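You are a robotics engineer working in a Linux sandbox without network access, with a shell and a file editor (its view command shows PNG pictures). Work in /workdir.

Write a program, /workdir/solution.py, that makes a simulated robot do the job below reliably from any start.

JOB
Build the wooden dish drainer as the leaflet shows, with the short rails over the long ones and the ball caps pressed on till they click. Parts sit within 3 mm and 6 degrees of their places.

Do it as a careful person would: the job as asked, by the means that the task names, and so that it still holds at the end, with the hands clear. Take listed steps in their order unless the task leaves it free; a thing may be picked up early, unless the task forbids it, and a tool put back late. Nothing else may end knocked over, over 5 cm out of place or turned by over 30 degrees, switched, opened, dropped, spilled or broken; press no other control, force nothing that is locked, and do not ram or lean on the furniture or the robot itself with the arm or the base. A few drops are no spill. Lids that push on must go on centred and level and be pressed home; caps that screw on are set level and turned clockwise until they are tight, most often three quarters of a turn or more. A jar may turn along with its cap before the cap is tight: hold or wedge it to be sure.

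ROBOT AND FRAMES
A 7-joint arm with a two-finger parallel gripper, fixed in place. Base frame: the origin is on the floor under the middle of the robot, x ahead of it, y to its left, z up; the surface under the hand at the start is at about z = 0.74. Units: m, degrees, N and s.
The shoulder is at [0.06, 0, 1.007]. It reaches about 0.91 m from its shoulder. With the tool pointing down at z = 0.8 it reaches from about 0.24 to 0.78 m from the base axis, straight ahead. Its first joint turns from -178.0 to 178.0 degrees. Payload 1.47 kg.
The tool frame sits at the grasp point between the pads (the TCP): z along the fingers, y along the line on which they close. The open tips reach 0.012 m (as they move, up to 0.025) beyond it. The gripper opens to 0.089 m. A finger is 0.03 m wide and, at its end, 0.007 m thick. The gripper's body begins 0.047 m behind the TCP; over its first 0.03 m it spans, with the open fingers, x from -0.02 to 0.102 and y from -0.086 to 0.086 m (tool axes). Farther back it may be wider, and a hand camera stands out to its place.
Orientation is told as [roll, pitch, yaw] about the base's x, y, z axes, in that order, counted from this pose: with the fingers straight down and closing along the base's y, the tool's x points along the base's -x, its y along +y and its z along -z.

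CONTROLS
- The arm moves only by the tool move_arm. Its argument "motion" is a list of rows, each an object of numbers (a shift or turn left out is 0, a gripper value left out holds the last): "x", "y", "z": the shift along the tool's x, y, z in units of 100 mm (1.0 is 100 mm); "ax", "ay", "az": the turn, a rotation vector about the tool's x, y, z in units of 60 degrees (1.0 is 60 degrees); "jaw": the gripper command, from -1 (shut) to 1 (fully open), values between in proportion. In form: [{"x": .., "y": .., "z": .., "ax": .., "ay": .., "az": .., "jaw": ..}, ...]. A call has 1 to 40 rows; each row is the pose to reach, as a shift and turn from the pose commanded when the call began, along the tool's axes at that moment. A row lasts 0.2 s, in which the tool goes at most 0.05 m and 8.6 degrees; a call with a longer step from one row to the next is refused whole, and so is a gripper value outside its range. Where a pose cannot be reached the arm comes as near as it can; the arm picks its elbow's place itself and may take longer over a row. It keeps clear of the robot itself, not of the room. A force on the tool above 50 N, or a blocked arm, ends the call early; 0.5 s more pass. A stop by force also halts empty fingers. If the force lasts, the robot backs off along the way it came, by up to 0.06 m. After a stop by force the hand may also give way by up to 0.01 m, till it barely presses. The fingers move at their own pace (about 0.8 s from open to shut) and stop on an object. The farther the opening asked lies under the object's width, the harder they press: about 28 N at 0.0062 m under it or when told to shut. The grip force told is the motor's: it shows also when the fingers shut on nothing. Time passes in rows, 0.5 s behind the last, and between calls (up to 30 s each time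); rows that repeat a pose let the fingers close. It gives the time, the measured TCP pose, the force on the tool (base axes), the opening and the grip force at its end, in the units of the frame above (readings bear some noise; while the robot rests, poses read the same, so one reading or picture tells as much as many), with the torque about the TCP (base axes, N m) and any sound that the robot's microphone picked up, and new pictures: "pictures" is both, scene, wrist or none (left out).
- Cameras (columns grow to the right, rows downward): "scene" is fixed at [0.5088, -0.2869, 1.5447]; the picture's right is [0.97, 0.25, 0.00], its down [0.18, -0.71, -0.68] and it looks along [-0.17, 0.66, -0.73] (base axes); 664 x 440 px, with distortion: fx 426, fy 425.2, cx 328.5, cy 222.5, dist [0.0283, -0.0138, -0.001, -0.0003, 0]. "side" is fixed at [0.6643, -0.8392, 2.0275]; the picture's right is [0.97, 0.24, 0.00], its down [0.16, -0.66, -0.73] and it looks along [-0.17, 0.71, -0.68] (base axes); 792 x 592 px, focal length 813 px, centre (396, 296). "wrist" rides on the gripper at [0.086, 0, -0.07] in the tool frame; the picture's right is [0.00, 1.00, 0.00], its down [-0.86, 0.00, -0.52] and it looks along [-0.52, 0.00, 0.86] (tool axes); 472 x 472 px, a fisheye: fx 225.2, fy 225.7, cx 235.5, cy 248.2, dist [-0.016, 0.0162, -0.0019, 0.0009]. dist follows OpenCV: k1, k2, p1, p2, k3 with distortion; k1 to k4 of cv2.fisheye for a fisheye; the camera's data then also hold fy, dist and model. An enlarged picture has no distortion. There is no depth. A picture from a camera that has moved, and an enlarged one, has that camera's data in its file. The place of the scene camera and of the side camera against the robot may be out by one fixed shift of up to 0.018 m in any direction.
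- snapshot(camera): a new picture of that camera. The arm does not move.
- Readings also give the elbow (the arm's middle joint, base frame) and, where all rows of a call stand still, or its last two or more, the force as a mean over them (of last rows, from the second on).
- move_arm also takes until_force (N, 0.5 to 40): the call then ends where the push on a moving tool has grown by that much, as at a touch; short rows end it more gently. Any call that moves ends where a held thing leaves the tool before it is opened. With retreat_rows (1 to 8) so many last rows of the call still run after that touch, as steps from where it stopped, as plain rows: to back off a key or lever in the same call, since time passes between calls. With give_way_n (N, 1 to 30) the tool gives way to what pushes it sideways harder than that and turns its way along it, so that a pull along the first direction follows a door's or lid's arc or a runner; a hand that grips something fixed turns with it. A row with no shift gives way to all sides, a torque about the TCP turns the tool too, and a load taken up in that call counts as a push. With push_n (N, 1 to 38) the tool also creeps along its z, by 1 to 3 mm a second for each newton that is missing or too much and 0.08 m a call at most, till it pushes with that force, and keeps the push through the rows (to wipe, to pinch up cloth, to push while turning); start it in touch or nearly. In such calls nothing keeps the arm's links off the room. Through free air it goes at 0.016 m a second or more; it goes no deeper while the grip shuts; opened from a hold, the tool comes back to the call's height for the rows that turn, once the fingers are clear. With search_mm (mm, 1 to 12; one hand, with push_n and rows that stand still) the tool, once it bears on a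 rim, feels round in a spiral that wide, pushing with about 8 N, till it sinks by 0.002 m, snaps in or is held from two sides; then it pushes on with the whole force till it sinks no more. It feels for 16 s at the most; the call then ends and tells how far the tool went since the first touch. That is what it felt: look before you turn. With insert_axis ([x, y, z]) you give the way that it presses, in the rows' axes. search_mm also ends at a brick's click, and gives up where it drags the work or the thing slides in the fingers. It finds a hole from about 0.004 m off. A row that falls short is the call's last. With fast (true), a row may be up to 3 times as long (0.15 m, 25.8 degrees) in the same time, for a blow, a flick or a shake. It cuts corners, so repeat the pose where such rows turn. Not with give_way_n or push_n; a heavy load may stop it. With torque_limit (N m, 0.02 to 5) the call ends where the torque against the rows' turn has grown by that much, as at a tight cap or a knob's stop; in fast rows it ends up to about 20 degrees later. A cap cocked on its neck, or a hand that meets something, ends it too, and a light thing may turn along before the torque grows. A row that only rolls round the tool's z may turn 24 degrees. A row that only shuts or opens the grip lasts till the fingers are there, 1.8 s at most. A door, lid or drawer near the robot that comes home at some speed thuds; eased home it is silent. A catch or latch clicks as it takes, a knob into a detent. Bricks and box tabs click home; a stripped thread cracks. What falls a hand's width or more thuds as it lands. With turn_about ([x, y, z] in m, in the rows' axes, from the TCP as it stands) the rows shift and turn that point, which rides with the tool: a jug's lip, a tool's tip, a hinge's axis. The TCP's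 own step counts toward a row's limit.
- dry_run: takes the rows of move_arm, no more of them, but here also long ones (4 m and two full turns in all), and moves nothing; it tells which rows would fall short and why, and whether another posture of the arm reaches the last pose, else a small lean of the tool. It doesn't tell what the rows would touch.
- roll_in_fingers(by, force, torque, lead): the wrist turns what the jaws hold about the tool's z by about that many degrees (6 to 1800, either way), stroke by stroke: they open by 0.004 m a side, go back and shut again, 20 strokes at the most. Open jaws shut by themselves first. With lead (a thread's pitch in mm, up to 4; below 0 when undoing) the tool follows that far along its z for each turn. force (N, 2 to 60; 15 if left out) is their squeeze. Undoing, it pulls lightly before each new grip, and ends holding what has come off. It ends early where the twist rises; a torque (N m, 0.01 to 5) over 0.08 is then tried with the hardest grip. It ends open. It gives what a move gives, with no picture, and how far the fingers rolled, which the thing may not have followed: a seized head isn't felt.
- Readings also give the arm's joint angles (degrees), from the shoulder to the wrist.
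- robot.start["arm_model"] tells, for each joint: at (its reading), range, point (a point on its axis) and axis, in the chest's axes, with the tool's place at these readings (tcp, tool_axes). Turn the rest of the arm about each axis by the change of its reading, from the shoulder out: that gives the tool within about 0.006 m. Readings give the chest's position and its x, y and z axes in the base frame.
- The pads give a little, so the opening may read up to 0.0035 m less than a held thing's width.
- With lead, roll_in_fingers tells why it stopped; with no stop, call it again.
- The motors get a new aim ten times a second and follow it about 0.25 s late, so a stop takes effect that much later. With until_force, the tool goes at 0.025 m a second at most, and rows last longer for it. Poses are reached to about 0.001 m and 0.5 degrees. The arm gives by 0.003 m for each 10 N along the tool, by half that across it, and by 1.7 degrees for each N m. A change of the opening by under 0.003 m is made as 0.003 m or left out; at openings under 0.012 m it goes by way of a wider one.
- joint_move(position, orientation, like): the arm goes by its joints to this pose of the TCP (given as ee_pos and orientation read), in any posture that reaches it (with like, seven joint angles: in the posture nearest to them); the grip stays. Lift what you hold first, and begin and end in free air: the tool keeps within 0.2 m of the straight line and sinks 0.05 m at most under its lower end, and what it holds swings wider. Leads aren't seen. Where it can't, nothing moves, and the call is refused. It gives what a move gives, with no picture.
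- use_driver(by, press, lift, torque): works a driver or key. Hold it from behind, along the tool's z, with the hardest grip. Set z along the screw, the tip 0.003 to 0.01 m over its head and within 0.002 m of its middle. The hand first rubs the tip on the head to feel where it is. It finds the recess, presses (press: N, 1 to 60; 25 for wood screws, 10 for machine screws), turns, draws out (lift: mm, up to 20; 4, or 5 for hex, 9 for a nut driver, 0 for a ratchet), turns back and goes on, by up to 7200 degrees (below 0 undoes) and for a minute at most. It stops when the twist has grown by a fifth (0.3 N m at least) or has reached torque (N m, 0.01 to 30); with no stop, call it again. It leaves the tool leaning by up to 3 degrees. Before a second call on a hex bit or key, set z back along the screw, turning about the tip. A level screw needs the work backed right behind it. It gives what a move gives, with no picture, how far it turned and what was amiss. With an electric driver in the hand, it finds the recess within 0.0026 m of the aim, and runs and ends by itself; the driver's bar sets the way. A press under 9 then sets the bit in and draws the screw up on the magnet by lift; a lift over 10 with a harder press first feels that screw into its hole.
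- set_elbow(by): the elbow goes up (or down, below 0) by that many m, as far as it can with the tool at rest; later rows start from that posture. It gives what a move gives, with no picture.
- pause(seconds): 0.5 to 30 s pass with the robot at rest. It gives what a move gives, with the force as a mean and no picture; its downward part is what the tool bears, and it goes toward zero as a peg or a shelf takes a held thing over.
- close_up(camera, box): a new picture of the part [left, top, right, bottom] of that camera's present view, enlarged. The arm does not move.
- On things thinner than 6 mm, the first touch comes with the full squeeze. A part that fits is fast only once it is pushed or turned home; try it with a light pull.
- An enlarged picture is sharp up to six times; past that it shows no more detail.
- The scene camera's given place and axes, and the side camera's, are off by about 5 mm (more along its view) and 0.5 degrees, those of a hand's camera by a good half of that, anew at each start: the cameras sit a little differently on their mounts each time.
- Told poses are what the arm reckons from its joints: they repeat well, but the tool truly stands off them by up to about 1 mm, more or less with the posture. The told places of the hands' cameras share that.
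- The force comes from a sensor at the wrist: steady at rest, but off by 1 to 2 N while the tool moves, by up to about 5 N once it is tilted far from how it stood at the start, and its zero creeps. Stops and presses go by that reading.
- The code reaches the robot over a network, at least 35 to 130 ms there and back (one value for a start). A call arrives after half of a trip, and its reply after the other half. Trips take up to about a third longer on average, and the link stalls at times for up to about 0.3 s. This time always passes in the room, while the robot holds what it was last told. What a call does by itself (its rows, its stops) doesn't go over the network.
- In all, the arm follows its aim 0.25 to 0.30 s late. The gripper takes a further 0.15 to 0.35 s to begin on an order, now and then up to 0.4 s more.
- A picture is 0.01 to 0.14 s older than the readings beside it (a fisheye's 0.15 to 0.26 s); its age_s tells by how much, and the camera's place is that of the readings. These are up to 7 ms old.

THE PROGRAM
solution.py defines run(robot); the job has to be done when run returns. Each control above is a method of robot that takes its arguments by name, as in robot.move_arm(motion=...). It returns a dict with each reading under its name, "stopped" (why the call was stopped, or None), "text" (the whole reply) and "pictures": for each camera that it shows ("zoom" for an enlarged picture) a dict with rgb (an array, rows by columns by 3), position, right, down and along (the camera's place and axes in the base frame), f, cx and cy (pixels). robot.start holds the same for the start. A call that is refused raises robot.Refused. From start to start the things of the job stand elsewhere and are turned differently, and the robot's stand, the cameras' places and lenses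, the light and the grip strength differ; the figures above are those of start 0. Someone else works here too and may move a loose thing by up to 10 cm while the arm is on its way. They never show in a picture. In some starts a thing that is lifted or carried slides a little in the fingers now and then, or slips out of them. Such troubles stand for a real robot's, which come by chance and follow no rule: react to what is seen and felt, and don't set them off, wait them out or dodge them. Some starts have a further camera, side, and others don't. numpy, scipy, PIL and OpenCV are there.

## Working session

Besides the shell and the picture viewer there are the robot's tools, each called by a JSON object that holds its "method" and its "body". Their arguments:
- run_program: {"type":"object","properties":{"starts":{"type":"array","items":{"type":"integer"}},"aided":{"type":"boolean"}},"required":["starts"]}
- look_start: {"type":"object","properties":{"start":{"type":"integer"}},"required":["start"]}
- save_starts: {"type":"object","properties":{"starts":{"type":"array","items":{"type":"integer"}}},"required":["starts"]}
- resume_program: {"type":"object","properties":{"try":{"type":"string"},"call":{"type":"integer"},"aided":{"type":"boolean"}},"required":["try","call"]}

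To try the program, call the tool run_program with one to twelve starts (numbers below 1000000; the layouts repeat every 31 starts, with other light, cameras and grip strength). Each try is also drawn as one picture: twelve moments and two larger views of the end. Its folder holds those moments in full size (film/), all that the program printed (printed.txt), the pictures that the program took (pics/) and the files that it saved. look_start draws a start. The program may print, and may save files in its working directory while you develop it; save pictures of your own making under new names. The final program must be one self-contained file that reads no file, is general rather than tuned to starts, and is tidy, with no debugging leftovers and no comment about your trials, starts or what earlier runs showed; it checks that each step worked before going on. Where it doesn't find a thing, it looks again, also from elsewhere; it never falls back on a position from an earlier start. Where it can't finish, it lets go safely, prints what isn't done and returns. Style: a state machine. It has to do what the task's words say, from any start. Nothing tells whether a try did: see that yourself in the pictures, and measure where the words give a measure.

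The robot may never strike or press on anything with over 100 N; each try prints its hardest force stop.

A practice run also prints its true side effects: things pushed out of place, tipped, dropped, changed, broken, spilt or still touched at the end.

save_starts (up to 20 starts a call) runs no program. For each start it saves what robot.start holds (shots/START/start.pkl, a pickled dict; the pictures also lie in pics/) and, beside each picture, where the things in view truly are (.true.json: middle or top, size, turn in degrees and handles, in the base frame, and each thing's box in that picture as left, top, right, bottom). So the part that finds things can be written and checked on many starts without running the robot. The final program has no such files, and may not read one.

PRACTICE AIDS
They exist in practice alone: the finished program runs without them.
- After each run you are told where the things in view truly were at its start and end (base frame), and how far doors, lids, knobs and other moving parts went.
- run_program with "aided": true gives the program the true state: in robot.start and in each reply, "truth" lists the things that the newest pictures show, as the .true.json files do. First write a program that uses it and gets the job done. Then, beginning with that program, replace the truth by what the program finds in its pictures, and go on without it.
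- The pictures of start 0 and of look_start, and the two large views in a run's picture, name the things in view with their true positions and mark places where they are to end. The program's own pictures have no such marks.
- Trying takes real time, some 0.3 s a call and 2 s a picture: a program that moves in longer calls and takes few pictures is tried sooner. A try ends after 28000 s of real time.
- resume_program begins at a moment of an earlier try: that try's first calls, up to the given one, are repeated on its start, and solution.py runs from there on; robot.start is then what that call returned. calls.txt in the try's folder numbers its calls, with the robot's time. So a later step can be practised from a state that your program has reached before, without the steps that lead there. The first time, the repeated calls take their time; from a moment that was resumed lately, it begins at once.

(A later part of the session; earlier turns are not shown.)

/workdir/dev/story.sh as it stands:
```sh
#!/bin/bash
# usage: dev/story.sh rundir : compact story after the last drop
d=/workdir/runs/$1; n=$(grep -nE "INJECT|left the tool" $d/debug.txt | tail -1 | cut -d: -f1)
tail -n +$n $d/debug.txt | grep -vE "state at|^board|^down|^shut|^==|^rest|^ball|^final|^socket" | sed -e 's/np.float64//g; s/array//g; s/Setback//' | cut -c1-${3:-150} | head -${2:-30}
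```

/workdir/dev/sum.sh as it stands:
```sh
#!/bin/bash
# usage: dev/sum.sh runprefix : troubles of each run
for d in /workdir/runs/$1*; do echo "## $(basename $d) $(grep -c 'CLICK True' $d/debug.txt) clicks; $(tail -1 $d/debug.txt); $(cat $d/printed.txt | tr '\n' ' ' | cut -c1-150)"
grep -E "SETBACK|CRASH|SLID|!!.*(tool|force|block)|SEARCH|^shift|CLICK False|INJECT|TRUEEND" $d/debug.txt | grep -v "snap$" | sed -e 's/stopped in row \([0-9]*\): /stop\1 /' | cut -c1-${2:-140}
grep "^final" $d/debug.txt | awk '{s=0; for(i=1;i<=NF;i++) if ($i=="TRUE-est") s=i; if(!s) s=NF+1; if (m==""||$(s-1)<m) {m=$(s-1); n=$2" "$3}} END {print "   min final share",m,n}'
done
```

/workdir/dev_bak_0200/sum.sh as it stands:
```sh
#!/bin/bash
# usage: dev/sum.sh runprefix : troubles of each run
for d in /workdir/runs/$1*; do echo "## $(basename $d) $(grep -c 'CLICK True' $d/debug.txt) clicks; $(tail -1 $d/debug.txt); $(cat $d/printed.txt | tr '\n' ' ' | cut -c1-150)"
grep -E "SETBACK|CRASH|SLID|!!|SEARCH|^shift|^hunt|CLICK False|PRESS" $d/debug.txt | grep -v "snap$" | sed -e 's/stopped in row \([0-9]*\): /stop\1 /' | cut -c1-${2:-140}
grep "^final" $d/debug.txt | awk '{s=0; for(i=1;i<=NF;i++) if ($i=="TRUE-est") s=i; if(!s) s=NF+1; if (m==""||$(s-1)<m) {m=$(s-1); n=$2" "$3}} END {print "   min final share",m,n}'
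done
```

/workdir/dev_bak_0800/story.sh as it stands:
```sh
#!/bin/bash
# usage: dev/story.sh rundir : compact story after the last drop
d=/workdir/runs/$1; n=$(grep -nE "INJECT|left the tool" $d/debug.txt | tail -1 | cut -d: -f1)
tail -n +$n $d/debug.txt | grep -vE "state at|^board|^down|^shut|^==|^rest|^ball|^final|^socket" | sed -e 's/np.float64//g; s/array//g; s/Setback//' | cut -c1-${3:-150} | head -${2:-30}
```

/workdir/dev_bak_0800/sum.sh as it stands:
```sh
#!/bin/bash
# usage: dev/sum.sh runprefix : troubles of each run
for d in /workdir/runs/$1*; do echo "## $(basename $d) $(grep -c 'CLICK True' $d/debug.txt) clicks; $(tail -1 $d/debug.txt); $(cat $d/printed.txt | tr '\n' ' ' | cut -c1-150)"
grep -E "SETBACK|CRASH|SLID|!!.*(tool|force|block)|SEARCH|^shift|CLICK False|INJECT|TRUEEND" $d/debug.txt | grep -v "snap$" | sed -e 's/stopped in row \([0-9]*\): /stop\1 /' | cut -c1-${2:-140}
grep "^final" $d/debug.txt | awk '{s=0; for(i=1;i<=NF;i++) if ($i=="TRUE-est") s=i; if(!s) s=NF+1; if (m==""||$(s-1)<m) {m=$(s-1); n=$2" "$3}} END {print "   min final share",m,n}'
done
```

{"method": "run_program", "body": {"starts": [43,163,74], "aided": true}}

```text
start 43: the program ran to its end; ended at 943 s after 510 calls; force stops 0; side effects: none; picture: runs/037_start43/film.png
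truly, at the start (base frame, m): drilled drainer board middle [0.443, 0.459, 0.752], turned -39.0 degrees; plate peg middle [0.569, 0.223, 0.807], turned -45.0 degrees; plate peg middle [0.619, 0.173, 0.807], turned -45.0 degrees; plate peg middle [0.668, 0.124, 0.807], turned -45.0 degrees; plate peg middle [0.612, 0.265, 0.807], turned -45.0 degrees; plate peg middle [0.661, 0.216, 0.807], turned -45.0 degrees; plate peg middle [0.711, 0.166, 0.807], turned -45.0 degrees; corner post middle [0.656, 0.334, 0.8], turned -45.0 degrees; corner post middle [0.697, 0.293, 0.8], turned -45.0 degrees; corner post middle [0.738, 0.252, 0.8], turned -45.0 degrees; corner post middle [0.779, 0.211, 0.8], turned -45.0 degrees; long rail middle [0.102, 0.681, 0.767], turned 49.0 degrees; short rail middle [0.144, 0.645, 0.767], turned 49.0 degrees; long rail middle [0.187, 0.608, 0.767], turned 49.0 degrees; short rail middle [0.229, 0.571, 0.767], turned 49.0 degrees; cutlery pot middle [0.566, 0.083, 0.807], turned 67.0 degrees
truly, at the end (base frame, m): drilled drainer board middle [0.443, 0.459, 0.752], turned -39.0 degrees; plate peg middle [0.434, 0.518, 0.801], turned 36.0 degrees; plate peg middle [0.349, 0.483, 0.801], turned 6.0 degrees; plate peg middle [0.418, 0.428, 0.801], turned -69.0 degrees; plate peg middle [0.399, 0.545, 0.801], turned -24.0 degrees; plate peg middle [0.468, 0.491, 0.801], turned -69.0 degrees; plate peg middle [0.384, 0.455, 0.801], turned 52.0 degrees; corner post middle [0.404, 0.621, 0.794], turned 51.0 degrees; corner post middle [0.61, 0.457, 0.794], turned 21.0 degrees; corner post middle [0.276, 0.462, 0.794], turned 21.0 degrees; corner post middle [0.483, 0.297, 0.794], turned -83.0 degrees; long rail middle [0.379, 0.38, 0.815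], turned 141.0 degrees; short rail middle [0.546, 0.377, 0.825], turned 51.0 degrees; long rail middle [0.507, 0.54, 0.815], turned -39.0 degrees; short rail middle [0.34, 0.541, 0.825], turned 51.0 degrees; cutlery pot middle [0.5, 0.414, 0.801], turned 13.0 degrees
The dish drainer is built.

start 163: the program ran to its end; ended at 902 s after 493 calls; force stops 0; side effects: none; picture: runs/037_start163/film.png
truly, at the start (base frame, m): drilled drainer board middle [0.38, 0.507, 0.752], turned -38.0 degrees; plate peg middle [0.499, 0.293, 0.807], turned -45.0 degrees; plate peg middle [0.548, 0.244, 0.807], turned -45.0 degrees; plate peg middle [0.598, 0.194, 0.807], turned -45.0 degrees; plate peg middle [0.541, 0.336, 0.807], turned -45.0 degrees; plate peg middle [0.59, 0.286, 0.807], turned -45.0 degrees; plate peg middle [0.64, 0.237, 0.807], turned -45.0 degrees; corner post middle [0.586, 0.404, 0.8], turned -45.0 degrees; corner post middle [0.627, 0.363, 0.8], turned -45.0 degrees; corner post middle [0.668, 0.322, 0.8], turned -45.0 degrees; corner post middle [0.709, 0.281, 0.8], turned -45.0 degrees; long rail middle [0.041, 0.748, 0.767], turned 46.0 degrees; short rail middle [0.081, 0.709, 0.767], turned 46.0 degrees; long rail middle [0.121, 0.669, 0.767], turned 46.0 degrees; short rail middle [0.161, 0.63, 0.767], turned 46.0 degrees; cutlery pot middle [0.543, 0.164, 0.807], turned -77.0 degrees
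truly, at the end (base frame, m): drilled drainer board middle [0.38, 0.507, 0.752], turned -38.0 degrees; plate peg middle [0.37, 0.566, 0.801], turned 37.0 degrees; plate peg middle [0.286, 0.53, 0.801], turned -53.0 degrees; plate peg middle [0.355, 0.476, 0.801], turned 37.0 degrees; plate peg middle [0.336, 0.593, 0.801], turned -8.0 degrees; plate peg middle [0.405, 0.539, 0.801], turned 37.0 degrees; plate peg middle [0.321, 0.503, 0.801], turned 52.0 degrees; corner post middle [0.339, 0.669, 0.794], turned 52.0 degrees; corner post middle [0.547, 0.507, 0.794], turned 37.0 degrees; corner post middle [0.214, 0.509, 0.794], turned 52.0 degrees; corner post middle [0.422, 0.346, 0.794], turned -39.0 degrees; long rail middle [0.317, 0.428, 0.815], turned 142.0 degrees; short rail middle [0.484, 0.427, 0.825], turned 52.0 degrees; long rail middle [0.444, 0.588, 0.815], turned 142.0 degrees; short rail middle [0.277, 0.589, 0.825], turned 52.0 degrees; cutlery pot middle [0.437, 0.462, 0.801], turned -130.0 degrees
The dish drainer is built.

start 74: the program ran to its end; ended at 987 s after 538 calls; force stops 0; side effects: none; picture: runs/037_start74/film.png
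truly, at the start (base frame, m): drilled drainer board middle [0.443, 0.459, 0.752], turned -39.0 degrees; plate peg middle [0.569, 0.223, 0.807], turned -45.0 degrees; plate peg middle [0.619, 0.173, 0.807], turned -45.0 degrees; plate peg middle [0.668, 0.124, 0.807], turned -45.0 degrees; plate peg middle [0.612, 0.265, 0.807], turned -45.0 degrees; plate peg middle [0.661, 0.216, 0.807], turned -45.0 degrees; plate peg middle [0.711, 0.166, 0.807], turned -45.0 degrees; corner post middle [0.656, 0.334, 0.8], turned -45.0 degrees; corner post middle [0.697, 0.293, 0.8], turned -45.0 degrees; corner post middle [0.738, 0.252, 0.8], turned -45.0 degrees; corner post middle [0.779, 0.211, 0.8], turned -45.0 degrees; long rail middle [0.102, 0.681, 0.767], turned 49.0 degrees; short rail middle [0.144, 0.645, 0.767], turned 49.0 degrees; long rail middle [0.187, 0.608, 0.767], turned 49.0 degrees; short rail middle [0.229, 0.571, 0.767], turned 49.0 degrees; cutlery pot middle [0.566, 0.083, 0.807], turned 67.0 degrees
truly, at the end (base frame, m): drilled drainer board middle [0.443, 0.459, 0.752], turned -39.0 degrees; plate peg middle [0.433, 0.518, 0.801], turned 37.0 degrees; plate peg middle [0.349, 0.483, 0.801], turned 6.0 degrees; plate peg middle [0.418, 0.428, 0.801], turned -68.0 degrees; plate peg middle [0.399, 0.545, 0.801], turned -24.0 degrees; plate peg middle [0.468, 0.49, 0.801], turned 51.0 degrees; plate peg middle [0.384, 0.456, 0.801], turned -69.0 degrees; corner post middle [0.404, 0.621, 0.794], turned 51.0 degrees; corner post middle [0.61, 0.457, 0.794], turned 22.0 degrees; corner post middle [0.276, 0.462, 0.794], turned 21.0 degrees; corner post middle [0.483, 0.297, 0.794], turned -83.0 degrees; long rail middle [0.379, 0.38, 0.815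], turned 141.0 degrees; short rail middle [0.546, 0.377, 0.825], turned 51.0 degrees; long rail middle [0.507, 0.54, 0.815], turned -39.0 degrees; short rail middle [0.34, 0.541, 0.825], turned 52.0 degrees; cutlery pot middle [0.5, 0.414, 0.801], turned 14.0 degrees
The dish drainer is built.
```

```bash
cd /workdir && dev/sum.sh 037; dev/story.sh 034_start157 40 220;  dev/story.sh 034_start164 40 220
```

```text
## 037_start163 4 clicks; cpu 117.6543 calls 493; The dish drainer is built. 
SLID ball cap [0.2026 0.4891 0.8666] [-2.6  -0.64  1.05 -0.04  0.    0.  ] 131 0.7278
TRUEEND 15 [(1.3, 'cutlery pot', [0.7, -1.0, 0.0], 0), (1.0, 'long rail', [-1.0, 0.3, -0.0], 0), (1.0, 'corner post', [-0.0, 0.8, -0.5], 0)]
   min final share 0.4312 cutlery pot
## 037_start43 4 clicks; cpu 132.7299 calls 510; The dish drainer is built. 
SLID long rail [0.5096 0.5369 0.8565] [-0.38  0.03 -1.97 -0.17  1.28  0.53] 97 0.6139
shift 6.5285 [  6.81   0.71   0.77 -20.62 -10.12 116.14] 0.044
SLID cutlery pot [0.4988 0.4125 0.8432] [-0.39  0.37 -1.07 -0.1   0.3   0.  ] 288 0.5726
TRUEEND 15 [(1.0, 'long rail', [-0.4, 1.0, -0.0], 0), (0.8, 'long rail', [-0.8, 0.1, -0.0], 0), (0.8, 'corner post', [0.6, 0.1, -0.5], 0)] [
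   min final share 0.3738 cutlery pot
## 037_start74 4 clicks; cpu 145.0129 calls 538; The dish drainer is built. 
SLID ball cap [0.4189 0.6341 0.8667] [-1.93  0.21  0.37 -0.16  0.    0.04] 136 0.6869
shift 6.5287 [  6.93   0.71   0.77 -20.67 -10.11 116.07] 0.044
shift 5.2294 [ 20.81   0.78   0.77   8.31 -27.25  16.96] 0.044
TRUEEND 15 [(1.1, 'long rail', [-0.3, 1.0, -0.0], 0), (0.8, 'cutlery pot', [0.7, 0.1, 0.0], 0), (0.8, 'corner post', [0.6, 0.1, -0.5], 0)] [
   min final share 0.3333 post [
INJECT short rail 12 8 11 call 652
SETBACK ('injected drop') 
hunt [0.5345 0.1639 0.772 ] [((0.47), ([0.379, 0.237, 0.797])), ((0.48), ([0.379, 0.237, 0.798])), ((0.48), ([0.381, 0.236, 0.799])), ((0.48), ([0.379, 0.236, 0.797]))]
measure 0.2234 [(0.22, 40), (0.22, 40), (0.22, 38), (0.22, 38), (0.22, 38), (0.22, 38), (0.21, 39)] [0.16 0.08 0.05 0.3  0.03 0.06]
study short rail [0.3627 0.2347 0.8117] [-0.91 -0.43 -0.52  1.39 -0.43  0.3 ] 92 0.1316
   pic 62 tilt 40.1 TRUE-est [165.4   0.5 -63.5] tilt 90 yaw -11.0
SETBACK ('a short rail is not where it was') 
hunt [0.5345 0.1639 0.772 ] [((0.35), ([0.524, 0.232, 0.755])), ((0.35), ([0.524, 0.232, 0.755]))]
measure 0.2823 [(0.29, 0), (0.29, 1), (0.28, 1), (0.28, 3), (0.28, 3), (0.28, 1), (0.28, 3)] [0.08 0.07 0.1  0.58 0.06 0.03]
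study short rail [0.5273 0.2436 0.7497] [-0.87 -0.27 -1.12  4.45  0.5   0.17] 183 0.2316
   pic 63 tilt 4.9 TRUE-est [-2.6 -7.9 -2.7] tilt 90 yaw -11.0
SETBACK ('a short rail is not where it was') 
hunt [ 0.5464 -0.0057  0.772 ] [((0.46), ([ 0.442, -0.018,  0.839])), ((0.45), ([ 0.442, -0.018,  0.839])), ((0.45), ([ 0.442, -0.018,  0.839])), ((0.45), ([ 0.443, -0.018,  0.839]))]
measure 0.2476 [(0.25, 23), (0.24, 22), (0.24, 22), (0.24, 22), (0.24, 26), (0.24, 22), (0.24, 26)] [0.31 0.15 0.21 1.18 0.12 0.08]
study short rail [ 0.3905 -0.0308  0.7884] [-2.31  0.65  2.07 -1.73 -0.37  0.61] 53 0.0993
   pic 64 tilt 22.2 TRUE-est [32.6 68.7 22. ] tilt 0 yaw -93.0
SETBACK ('a short rail is not where it was') 
hunt [0.6415 0.296  0.772 ] [((0.4), ([0.525, 0.245, 0.75 ])), ((0.39), ([0.524, 0.245, 0.75 ])), ((0.36), ([0.535, 0.253, 0.76 ])), ((0.36), ([0.535, 0.253, 0.76 ]))]
measure 0.3825 [(0.38, 0), (0.38, 0), (0.35, 1), (0.35, 1), (0.33, 1), (0.33, 1), (0.32, 0)] [0.13 0.04 0.06 0.31 0.04 0.02]
study short rail [0.5308 0.2359 0.7427] [ 0.91 -0.29 -0.02  5.26  0.01 -0.21] 187 0.2349
   pic 65 tilt 5.3 TRUE-est [-6.  -0.4  4.3] tilt 90 yaw -11.0
SETBACK ('a short rail is not where it was') 
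hunt [0.3662 0.1402 0.772 ] [((0.38), ([0.521, 0.232, 0.753])), ((0.38), ([0.521, 0.232, 0.753]))]
measure 0.2832 [(0.29, 1), (0.29, 1), (0.28, 8), (0.28, 8), (0.28, 8), (0.28, 8), (0.27, 2)] [0.12 0.07 0.11 0.64 0.08 0.05]
study short rail [0.5262 0.2452 0.7605] [-0.33 -0.44 -0.57 -2.82 -0.49 -0.88] 101 0.127
   pic 66 tilt 9.2 TRUE-est [ -0.5  -9.6 -13.5] tilt 90 yaw -11.0
SETBACK ('a short rail is not where it was') 
hunt [0.5345 0.1639 0.772 ] []
SETBACK ('a short rail cannot be found') 
hunt [0.4992 0.3301 0.772 ] [((0.55), ([0.381, 0.355, 0.814])), ((0.54), ([0.381, 0.355, 0.814])), ((0.55), ([0.382, 0.346, 0.815])), ((0.54), ([0.381, 0.346, 0.815]))]
measure 0.2208 [(0.22, 0), (0.22, 0), (0.22, 4), (0.22, 4), (0.22, 1), (0.22, 1), (0.22, 1)] [0.11 0.12 0.17 0.8  0.11 0.06]
study short rail [0.4123 0.3803 0.7585] [ 0.44  0.63 -1.55 -2.58  0.46  0.16] 89 0.1299
   pic 67 tilt 2.6 TRUE-est [59.7 41.5  3.5] tilt 0 yaw 5.0
SETBACK ('a short rail is not where it was') 
hunt [0.447  0.0181 0.772 ] [((0.48), ([0.294, 0.004, 0.743])), ((0.48), ([0.294, 0.004, 0.743])), ((0.46), ([0.294, 0.005, 0.743])), ((0.48), ([0.294, 0.004, 0.743]))]
measure 0.3446 [(0.35, 0), (0.35, 0), (0.34, 0), (0.34, 1), (0.33, 0), (0.33, 1), (0.32, 0)] [0.19 0.13 0.21 0.37 0.13 0.08]
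study short rail [ 0.294  -0.0238  0.7446] [-1.35  0.59  0.76 -8.97 -0.86 -0.07] 184 0.2359
   pic 68 tilt 9.0 TRUE-est [129.8  59.8  65.4] tilt 0 yaw -93.0
SETBACK ('a short rail is not where it was') 
hunt [0.6979 0.2107 0.772 ] [((0.34), ([0.538, 0.252, 0.758])), ((0.34), ([0.539, 0.252, 0.758]))]
INJECT long rail 10 16 47 call 493
SETBACK ('injected drop') 
hunt [0.2531 0.5778 0.772 ] [((0.47), ([0.117, 0.583, 0.831])), ((0.46), ([0.117, 0.582, 0.831])), ((0.46), ([0.116, 0.582, 0.831])), ((0.46), ([0.114, 0.584, 0.831]))]
measure 0.2674 [(0.29, 6), (0.28, 6), (0.27, 9), (0.26, 8), (0.26, 6), (0.26, 2), (0.25, 2)] [0.22 0.1  0.22 0.69 0.16 0.09]
study long rail [0.2158 0.5961 0.7868] [ 0.41  0.5   2.92 -8.8  -2.35 -0.19] 93 0.1834
   pic 42 tilt 10.8 TRUE-est [13.3  0.7 -9.7] tilt 90 yaw -45.0
SETBACK ('a long rail is not where it was') 
hunt [0.2531 0.5778 0.772 ] [((0.38), ([0.226, 0.607, 0.769])), ((0.38), ([0.226, 0.607, 0.769])), ((0.38), ([0.235, 0.592, 0.777])), ((0.36), ([0.227, 0.606, 0.769]))]
measure 0.2435 [(0.25, 4), (0.24, 3), (0.24, 3), (0.24, 9), (0.24, 5), (0.24, 1), (0.24, 4)] [0.16 0.08 0.09 0.57 0.05 0.02]
study long rail [0.2306 0.6046 0.791 ] [ 0.07  0.59  1.42  2.98 -0.57 -0.21] 133 0.1656
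   pic 43 tilt 8.5 TRUE-est [ -0.9  -7.  -14. ] tilt 90 yaw -45.0
SETBACK ('a long rail is not where it was') 
hunt [0.265  0.4082 0.772 ] [((0.48), ([0.189, 0.357, 0.743])), ((0.48), ([0.189, 0.357, 0.743]))]
measure 0.4017 [(0.4, 1), (0.4, 2), (0.4, 1), (0.4, 2), (0.39, 0), (0.39, 0), (0.39, 1)] [0.11 0.05 0.08 0.26 0.05 0.04]
study long rail [0.1632 0.3949 0.7483] [-0.44  0.42  0.68 -9.08  0.36  0.15] 223 0.293
   pic 44 tilt 9.2 TRUE-est [ 67.2 202.7  28.8] tilt 90 yaw -45.0
SETBACK ('a long rail is not where it was') 
hunt [0.3601 0.7099 0.772 ] []
SETBACK ('a long rail cannot be found') 
hunt [0.0848 0.5541 0.772 ] [((0.51), ([-0.069,  0.617,  0.744])), ((0.51), ([-0.068,  0.617,  0.744])), ((0.51), ([-0.073,  0.622,  0.744])), ((0.49), ([-0.069,  0.618,  0.744]))]
measure 0.3725 [(0.37, 3), (0.37, 2), (0.37, 3), (0.37, 2), (0.36, 0), (0.35, 2), (0.35, 1)] [0.12 0.05 0.08 0.24 0.04 0.02]
study long rail [-0.0629  0.6173  0.7456] [-0.4   0.51  0.65  3.59  0.44 -0.32] 266 0.328
   pic 45 tilt 4.6 TRUE-est [151.  104.1  16.5] tilt 0 yaw 42.0
shift 12.1612 [106.08   0.73   0.78   8.23 -15.88  27.41] 0.042
approach long rail [-0.0614  0.619   0.7456] [1.77 1.97 0.   0.   0.   0.59] 40 0.2703
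   pic 46 tilt 2.9 TRUE-est [149.2 102.2  16.5] tilt 0 yaw 42.0
SETBACK ('a long rail is not where it was') 
measure 0.3034 [(0.3, 8), (0.3, 8), (0.3, 3), (0.3, 3), (0.29, 1), (0.29, 3), (0.28, 1)] [0.11 0.05 0.1  0.58 0.06 0.02]
study long rail [-0.0313  0.5734  0.7614] [-0.16  0.99  0.26  3.96 -0.07  0.54] 160 0.2125
   pic 47 tilt 9.1 TRUE-est [119.  148.4   0.6] tilt 0 yaw 42.0
SETBACK ('a long rail is not where it was') 
hunt [-0.063   0.6169  0.772 ] [((0.44), ([-0.074,  0.62 ,  0.743])), ((0.44), ([-0.074,  0.62 ,  0.743])), ((0.43), ([-0.078,  0.621,  0.743])), ((0.42), ([-0.073,  0.618,  0.744]))]
measure 0.294 [(0.3, 0), (0.3, 0), (0.29, 0), (0.29, 0), (0.26, 1), (0.26, 1), (0.26, 1)] [0.12 0.05 0.11 0.45 0.06 0.02]
study long rail [-0.0759  0.6194  0.7341] [-2.56 -0.52 -3.98 -2.86 -0.18  0.02] 228 0.2822
   pic 48 tilt 2.9 TRUE-est [126.7 142.4  27.9] tilt 0 yaw 42.0
SETBACK ('a long rail is not where it was') 
hunt [-0.063   0.6169  0.772 ] [((0.5), ([-0.075,  0.621,  0.743])), ((0.5), ([-0.075,  0.621,  0.743])), ((0.47), ([-0.072,  0.618,  0.743])), ((0.47), ([-0.072,  0.618,  0.743]))]
measure 0.384 [(0.38, 1), (0.38, 1), (0.38, 2), (0.38, 2), (0.36, 3), (0.36, 2), (0.35, 3)] [0.13 0.03 0.06 0.3  0.03 0.01]
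study long rail [-0.0686  0.6148  0.7421] [ 1.51  0.49 -2.38 -2.41  0.53 -0.17] 298 0.3356
   pic 49 tilt 2.5 TRUE-est [156.7 106.4  19.9] tilt 0 yaw 42.0
```

```bash
cd /workdir && cat dev/s3_edges.py dev/s2_view.py; cat dev/fits.py dev/e9.py
```

```text
# ---------------------------------------------------------------- solids and edge models

class Box:
    """An oriented box, used both as an obstacle and as something that blocks the view."""

    def __init__(self, pose, low, high):
        low, high = np.array(low, float), np.array(high, float)
        self.pose = pose @ Pose((low + high) / 2)
        self.half = np.abs(high - low) / 2

    def moved(self, pose):
        return Box(pose @ self.pose, -self.half, self.half)

    def distance(self, points):
        q = np.abs((points - self.pose.p) @ self.pose.R) - self.half
        return np.linalg.norm(np.maximum(q, 0), axis=-1) + np.minimum(q.max(-1), 0)

    def wires(self, count):
        """Points along the box's twelve edges."""
        lines = np.array([[(t, a, b) for t in np.linspace(-1, 1, count)] for a in (1, -1) for b in (1, -1)])
        return self.pose(np.vstack([np.roll(lines, k, -1) for k in range(3)]).reshape(-1, 3) * self.half)

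    def hides(self, eye, points, slack=0.002):
        start = (eye - self.pose.p) @ self.pose.R
        if np.all(np.abs(start) < self.half):
            return np.zeros(points.shape[:-1], bool)
        way = (points - eye) @ self.pose.R + 1e-12
        a, b = (-self.half - start) / way, (self.half - start) / way
        enter, leave = np.minimum(a, b).max(-1), np.maximum(a, b).min(-1)
        return (enter < leave) & (leave > 0) & (enter < 1 - slack / np.linalg.norm(way, axis=-1))


BRIGHT, DARK, EITHER = 1.0, -1.0, 0.0


def edge_rows(points, tangents, outward, sign):
    """Edge samples as rows: point, tangent, outward direction, and whether the inside is BRIGHT or DARK."""
    points, tangents, outward = np.broadcast_arrays(points, tangents, outward)
    return np.column_stack([points, tangents, outward, np.full(len(points), sign)])


def line_edges(a, b, outward, sign, spacing):
    a, b = np.array(a, float), np.array(b, float)
    count = max(2, int(np.linalg.norm(b - a) / spacing))
    return edge_rows(a + np.outer((np.arange(count) + 0.5) / count, b - a), unit(b - a), outward, sign)


def arc_edges(centre, radius, sign, count=16, middle=0.0, span=360.0):
    angles = middle + span * ((np.arange(count) + 0.5) / count - 0.5)
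    return edge_rows(np.array(centre) + radius * level(angles), level(angles + 90), level(angles), sign)


def rectangle_edges(length, width, z, sign, spacing, corner=0.002):
    a, b = length / 2, width / 2
    sides = [line_edges((corner - a, s * b, z), (a - corner, s * b, z), s * Y, sign, spacing) for s in (1, -1)]
    ends = [line_edges((s * a, corner - b, z), (s * a, b - corner, z), s * X, sign, spacing) for s in (1, -1)]
    return np.vstack(sides + ends)


def place_edges(edges, pose):
    return np.column_stack([pose(edges[:, :3]), edges[:, 3:6] @ pose.R.T, edges[:, 6:9] @ pose.R.T, edges[:, 9]])


class Profile:
    """A turned shape: (radius, z) corners in mm, from the middle of its foot round to the axis again.

    `creases` are the corners whose circles also show where they are not part of the outline.
    """

    def __init__(self, corners, creases):
        self.corners = np.array(corners, float) / 1000
        self.creases = creases
        self.steps = np.diff(self.corners, axis=0)
        self.normals = unit(self.steps[:, ::-1] * [1, -1])
        self.radius, self.height = self.corners.max(0)
        self.solid = np.zeros((500, 140), np.uint8)
        cv2.fillPoly(self.solid, [np.round(self.corners * 4000 + [0, 4]).astype(np.int32)], 1)
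        self.solid = cv2.erode(self.solid, np.ones((3, 3)))

    def edges(self, eye):
        """The edges that show from `eye`, given in the shape's own frame."""
        facing, away = bearing(eye), np.hypot(eye[0], eye[1]) + 1e-9
        rows = [self._circle(i, eye) for i in range(1, len(self.corners) - 1)]
        for (radius, z), step, (out, up) in zip(self.corners, self.steps, self.normals):
            cosine = (radius * out - (eye[2] - z) * up) / (away * out) if out > 0.05 else 2.0
            if abs(cosine) < 1 and np.hypot(*step) > 0.003:
                for side in level(facing + np.array([-1, 1]) * np.degrees(np.arccos(cosine))):
                    start = radius * side + z * Z
                    rows.append(line_edges(start, start + step[0] * side + step[1] * Z, side, EITHER, 0.003))
        edges = np.vstack(rows)
        probes = edges[:, :3] + np.geomspace(0.001, 0.08, 24)[:, None, None] * unit(eye - edges[:, :3])
        cells = np.round(np.array([probes[..., 2] * 4000 + 4, np.hypot(probes[..., 0], probes[..., 1]) * 4000]))
        return edges[~ndimage.map_coordinates(self.solid, cells, order=0).any(0)]

    def _circle(self, i, eye):
        radius, z = self.corners[i]
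        edges = arc_edges(z * Z, radius, EITHER, int(np.clip(3000 * radius, 24, 60)))
        sight = unit(eye - edges[:, :3])
        flat = np.column_stack([np.sum(sight * edges[:, 6:9], 1), sight[:, 2]])
        shown = np.sum(flat @ self.normals[i - 1:i + 1].T > 0, 1)
        clear = np.linalg.norm(np.cross(sight, edges[:, 3:6]), axis=1) > 0.3
        return edges[clear & ((shown == 1) | ((shown == 2) & (i in self.creases)))]


# ---------------------------------------------------------------- finding and fitting

def ground_grid(centre, half, z, step):
    """Points of a level square, rows along y and columns along x."""
    ticks = np.arange(-half, half + step / 2, step)
    x, y = np.meshgrid(centre[0] + ticks, centre[1] + ticks)
    return np.stack([x, y, np.full_like(x, z)], -1)


def slope_map(views, grid, tint):
    """Direction of the brightness slope over a level grid, its strength saturating at 1 in each view."""
    total, weight = 0, 0
    for view in views:
        grey = np.log(view.sample(grid) @ tint + 12)
        grey[view.hidden(grid)] = np.nan
        slope = np.nan_to_num(np.dstack(np.gradient(grey)[::-1])).astype(np.float32)
        slope = cv2.GaussianBlur(slope, (0, 0), 0.7)
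        trust = (np.isfinite(grey) / view.pixel_size(grid) ** 2)[..., None]
        total = total + trust * slope / (np.linalg.norm(slope, axis=-1, keepdims=True) + 0.04)
        weight = weight + trust
    return cv2.GaussianBlur((total / (weight + 1e-9)).astype(np.float32), (0, 0), 0.6)


def search_flat(views, edges, z, centre, half, yaws, step=0.0025, count=1, tint=(0, 0.5, 0.5)):
    """The best placements (score, pose) of a model of level edges within `half` of `centre`."""
    size = int(np.linalg.norm(edges[:, :2], axis=1).max() / step) + 2
    scores = 0
    for height in np.unique(edges[:, 2]):
        grid = ground_grid(centre, half + size * step, z + height, step)
        slope, layer = slope_map(views, grid, np.array(tint, np.float32)), []
        for yaw in yaws:
            turned = place_edges(edges[edges[:, 2] == height], Pose(R=turn(Z, yaw)))
            cells = np.round(turned[:, :2] / step).astype(int) + size
            pattern = np.zeros((2 * size + 1, 2 * size + 1, 2), np.float32)
            np.add.at(pattern, (cells[:, 1], cells[:, 0]), -turned[:, 9:] * turned[:, 6:8] / len(edges))
            layer.append(cv2.matchTemplate(slope, pattern, cv2.TM_CCORR))
        scores = scores + np.array(layer)
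    best, which = np.max(scores, 0), np.argmax(scores, 0)
    found = []
    for _ in range(count):
        row, col = np.unravel_index(np.argmax(best), best.shape)
        x, y, _ = grid[row + size, col + size]
        found.append((float(best[row, col]), Pose.flat(x, y, z, yaws[which[row, col]])))
        cv2.circle(best, (int(col), int(row)), int(0.02 / step), -1.0, -1)
    return found


def observe_edges(view, edges, reach):
    """Looks across each placed edge sample for the nearest strong edge in the picture.

    Returns which samples are in sight, which of those showed an edge, and where the edges were seen.
    """
    points, tangents = edges[:, :3], edges[:, 3:6]
    across = unit(np.cross(tangents, points - view.eye))
    across *= np.sign(np.sum(across * edges[:, 6:9], -1, keepdims=True) + 1e-9)
    pixel = view.pixel_size(points)
    step = np.maximum(pixel * 0.6, reach / 14)
    ticks = np.arange(-18, 19)
    probes = points[:, None] + (step[:, None] * ticks)[..., None] * across[:, None]
    slide = (np.maximum(pixel, 0.0002)[:, None] * tangents)[:, None]
    profile = np.mean([view.sample(probes + k * slide) for k in (-1, 0, 1)], 0)
    in_sight = ~np.isnan(profile[:, 12:-12]).any((1, 2)) & ~view.hidden(points)
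    profile = np.where(np.isnan(profile), np.nan_to_num(profile[:, 18:19]), profile)
    slope = ndimage.gaussian_filter1d(profile, 1.5, axis=1, order=1)
    slope /= ndimage.gaussian_filter1d(profile, 8, axis=1) + 20
    strength = np.where(edges[:, 9:] == EITHER, np.sqrt(np.mean(slope ** 2, -1)), -edges[:, 9:] * slope.mean(-1))
    offsets = np.abs(ticks) * step[:, None] / np.maximum(reach, 2 * pixel)[:, None]
    peaks = (strength >= np.roll(strength, 1, 1)) & (strength > np.roll(strength, -1, 1)) & (offsets <= 1)
    merit = np.where(peaks, np.sqrt(np.maximum(strength, 0)) * (1 - 0.5 * offsets ** 2), 0)
    k = np.clip(np.argmax(merit, 1), 1, len(ticks) - 2)
    rows = np.arange(len(edges))
    before, top, after = (strength[rows, k + d] for d in (-1, 0, 1))
    shift = ticks[k] + np.clip((before - after) / (2 * (before - 2 * top + after) - 1e-9), -0.5, 0.5)
    seen = in_sight & (merit[rows, k] > 0) & (top > 0.009)
    return in_sight, seen, points + (shift * step)[:, None] * across


def edge_errors(eye, rays, edges):
    """How far each ray passes from its edge, in mm."""
    return np.sum(unit(np.cross(edges[:, 3:6], rays)) * (edges[:, :3] - eye), -1) * 1000


class Fit:
    """Fits an edge model to pictures.

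    `model(eye)` gives the edges in the thing's frame; `spread` is how far (mm, degrees) the pose may be off
    along and about the axes of `frame` (by default its own), with 0 for what is known.
    """

    def __init__(self, model, pose, views, spread, reaches, frame=None):
        spread = np.array(spread, float)
        free = spread > 0
        frame = pose if frame is None else frame
        mount = frame.inverse() @ pose
        change = np.zeros(6)

        def posed(values):
            change[free] = values
            return frame.nudged(change) @ mount

        def errors(values):
            guess = posed(values)
            return np.concatenate([edge_errors(view.eye, rays, place_edges(edges, guess)) / noise
                                   for view, edges, rays, noise in self.sightings])

        values = np.zeros(free.sum())
        for reach in reaches:
            self.pose = posed(values)
            self.in_sight = self._observe(model, views, reach)
            for _ in range(4):
                now = errors(values)
                slopes = np.array([errors(values + 0.01 * d) - now for d in np.eye(len(values))]).T / 0.01
                weights = 1 / (1 + (now / 1.5) ** 2) / 4
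                stiffness = slopes.T @ (slopes * weights[:, None]) + np.diag(spread[free] ** -2.0)
                values = values - np.linalg.solve(stiffness, slopes.T @ (weights * now) + values / spread[free] ** 2)
        self.pose = posed(values)
        self.change = change
        self.doubt = np.zeros(6)
        self.doubt[free] = np.sqrt(np.diag(np.linalg.inv(stiffness)))
        self.support = int(np.sum(np.abs(errors(values)) < 2))
        self.share = self.support / max(self.in_sight, 12)

    def _observe(self, model, views, reach):
        self.sightings, total = [], 0
        for view in views:
            edges = model(self.pose.inverse()(view.eye))
            in_sight, seen, points = observe_edges(view, place_edges(edges, self.pose), reach)
            noise = 1000 * np.maximum(view.pixel_size(points[seen]) * 0.3, max(reach / 8, 0.00012))
            self.sightings.append((view, edges[seen], unit(points[seen] - view.eye), noise))
            total += in_sight.sum()
        return total


# ---------------------------------------------------------------- pictures

class View:
    """A picture with its camera. `fix` corrects the camera's told place (see Pose.nudged)."""

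    def __init__(self, picture, fix):
        self.rgb = picture["rgb"].astype(np.float32)
        self.height, self.width = self.rgb.shape[:2]
        axes = np.array([picture[k] for k in ("right", "down", "along")]).T
        self.told = Pose(picture["position"], Rotation.from_matrix(axes).as_matrix())
        self.pose = self.told.nudged(fix)
        self.focal = np.array([picture["f"], picture.get("fy", picture["f"])])
        self.centre = np.array([picture["cx"], picture["cy"]])
        self.model = picture.get("model")
        self.dist = picture.get("dist")
        self.screens = []

    @property
    def eye(self):
        return self.pose.p

    def project(self, points):
        q = (np.asarray(points) - self.eye) @ self.pose.R
        xy, depth = q[..., :2], q[..., 2:]
        if self.model == "fisheye":
            radius = np.linalg.norm(xy, axis=-1, keepdims=True) + 1e-12
            theta = np.minimum(np.arctan2(radius, depth), 1.7)
            xy = xy / radius * theta * np.polyval([*self.dist[::-1], 1], theta ** 2)
        else:
            xy = np.clip(xy / np.maximum(depth, 1e-6), -20, 20)
            if self.model:
                k1, k2, p1, p2, k3 = self.dist
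                r2 = np.minimum(np.sum(xy ** 2, -1, keepdims=True), 1.5)
                slant = np.array([p2, p1])
                xy = xy * (np.polyval([k3, k2, k1, 1], r2) + 2 * (xy @ slant)[..., None]) + r2 * slant
        return xy * self.focal + self.centre

    def rays(self, pixels):
        """Unit rays (base frame) through pixels."""
        xy = (np.asarray(pixels, float) - self.centre) / self.focal
        if self.model == "fisheye":
            radius = np.linalg.norm(xy, axis=-1, keepdims=True) + 1e-12
            theta = radius
            for _ in range(5):
                theta = radius / np.polyval([*self.dist[::-1], 1], theta ** 2)
            q = np.concatenate([xy / radius * np.sin(theta), np.cos(theta)], -1)
        else:
            if self.model:
                xy = cv2.undistortPoints(xy.reshape(-1, 1, 2), np.eye(3), np.array(self.dist)).reshape(xy.shape)
            q = np.concatenate([xy, np.ones_like(xy[..., :1])], -1)
        return unit(q) @ self.pose.R.T

    def on_plane(self, pixels, z):
        rays = self.rays(pixels)
        return self.eye + rays * (z - self.eye[2]) / np.minimum(rays[..., 2:], -1e-6)

    def inside(self, pixels):
        ok = np.all((pixels >= 1) & (pixels <= [self.width - 2, self.height - 2]), -1)
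        if self.model == "fisheye":
            ok &= np.linalg.norm((pixels - self.centre) / self.focal, axis=-1) < 1.08
        return ok

    def lookup(self, pixels, image):
        """Values of an image of the picture's size at pixels; NaN outside the picture."""
        count = pixels.size // 2
        rows = np.zeros((count // 1024 + 1, 1024, 2), np.float32)
        rows.reshape(-1, 2)[:count] = pixels.reshape(-1, 2)
        values = cv2.remap(image, rows, None, cv2.INTER_LINEAR).reshape(-1, *image.shape[2:])[:count]
        values = values.reshape(pixels.shape[:-1] + image.shape[2:])
        values[~self.inside(pixels)] = np.nan
        return values

    def sample(self, points):
        return self.lookup(self.project(points), self.rgb)

    def pixel_size(self, point):
        """Width in metres that one pixel covers at a point."""
        d = np.asarray(point) - self.eye
        slant = 1.0 if self.model == "fisheye" else np.maximum(unit(d) @ self.pose.R[:, 2], 0.2) ** 1.5
        return np.linalg.norm(d, axis=-1) * slant / self.focal[0]

    def hidden(self, points):
        """Which points lie behind something that is known to stand in the way."""
        blocked = np.zeros(points.shape[:-1], bool)
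        for box in self.screens:
            blocked |= box.hides(self.eye, points)
        return blocked
exec(open('/workdir/dev/off.py').read())
def load_fits(d):
    out=[]; f=open(d+'/fits.pkl','rb'); tags={}
    lines=open(d+'/debug.txt').read().split('\n')
    for a,b in zip(lines,lines[1:]):
        if b.startswith('   pic'): tags[int(b.split()[1])]=a.split()[0]
    while True:
        try: e=pickle.load(f)
        except EOFError: break
        e['tag']=tags.get(e['n']); e['dir']=d; out.append(e)
    return out
def fit_views(e):
    vs=[]
    for s in e['views']:
        v=View(callpic(e['dir'],int(s['pic'].split('_')[0])),np.zeros(6)); v.pose=Pose(*s['pose']); v.screens=[Box(Pose(p,R),-h,h) for p,R,h in s['screens']]; vs.append(v)
    return vs

# ---- development only: drops injected in mid-carry
import random
_RATE={'peg':.3,'post':.35,'long rail':.4,'short rail':.4,'ball cap':.5,'cutlery pot':.5}
if os.environ.get('RATE'): _RATE=eval(os.environ['RATE'])
_carry=Job.carry
def _drop_carry(self):
    if not hasattr(self,'_rnd'):
        self._rnd=random.Random(int(self.robot.start['pictures']['wrist']['rgb'].sum())); self._done=[]
    if self.seat in self._done: return _carry(self)
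    self._done.append(self.seat)
    if self._rnd.random()>_RATE[self.part.kind.name]: return _carry(self)
    arm=self.arm; run=arm.run
    def bad(poses,**k):
        arm.run=run
        n=self._rnd.randrange(2,max(3,len(poses)-2)); back=arm.aim.inverse(); rows=[]
        if n>34:
            st=run(poses[:n-30]); poses=poses[n-30:]; n=30; back=arm.aim.inverse()
        for i,pose in enumerate(poses[:n+2]):
            step=back@pose; v=np.r_[step.p*10,Rotation.from_matrix(step.R).as_rotvec(degrees=True)/60]
            rows.append(dict(zip(("x","y","z","ax","ay","az"),v.tolist()),jaw=arm.jaw if i<n-2 else float(2*(self.part.kind.width+.007)/FULL_GAP-1)))
        arm.read(self.robot.move_arm(motion=rows)); arm.aim=arm.pose if arm.reply['stopped'] else poses[len(rows)-1]
        arm.wait(.5); arm.grip(0)
        dbg('INJECT',self.part.kind.name,SEATS.index(self.seat),n,len(poses),'call',_CALL[0])
        return 'injected drop'
    arm.run=bad
    try: return _carry(self)
    finally: arm.run=run
_drop_carry.__name__='carry'; Job.carry=_drop_carry
```

```bash
cd /workdir && python3 -c "
import cv2,numpy as np
ims=[cv2.imread(f'runs/034_start{a}/f{b:03d}.jpg') for a,b in ((157,65),(164,43))]
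print([i.shape for i in ims])
cv2.imwrite('/tmp/m.png',np.vstack(ims))"; ls runs/034_start157/pics | tail -3;  ls runs/034_start157/pics | wc -l
```

```text
[(472, 1416, 3), (472, 1416, 3)]
997_zoom.png
998_zoom.json
998_zoom.png
1032
```

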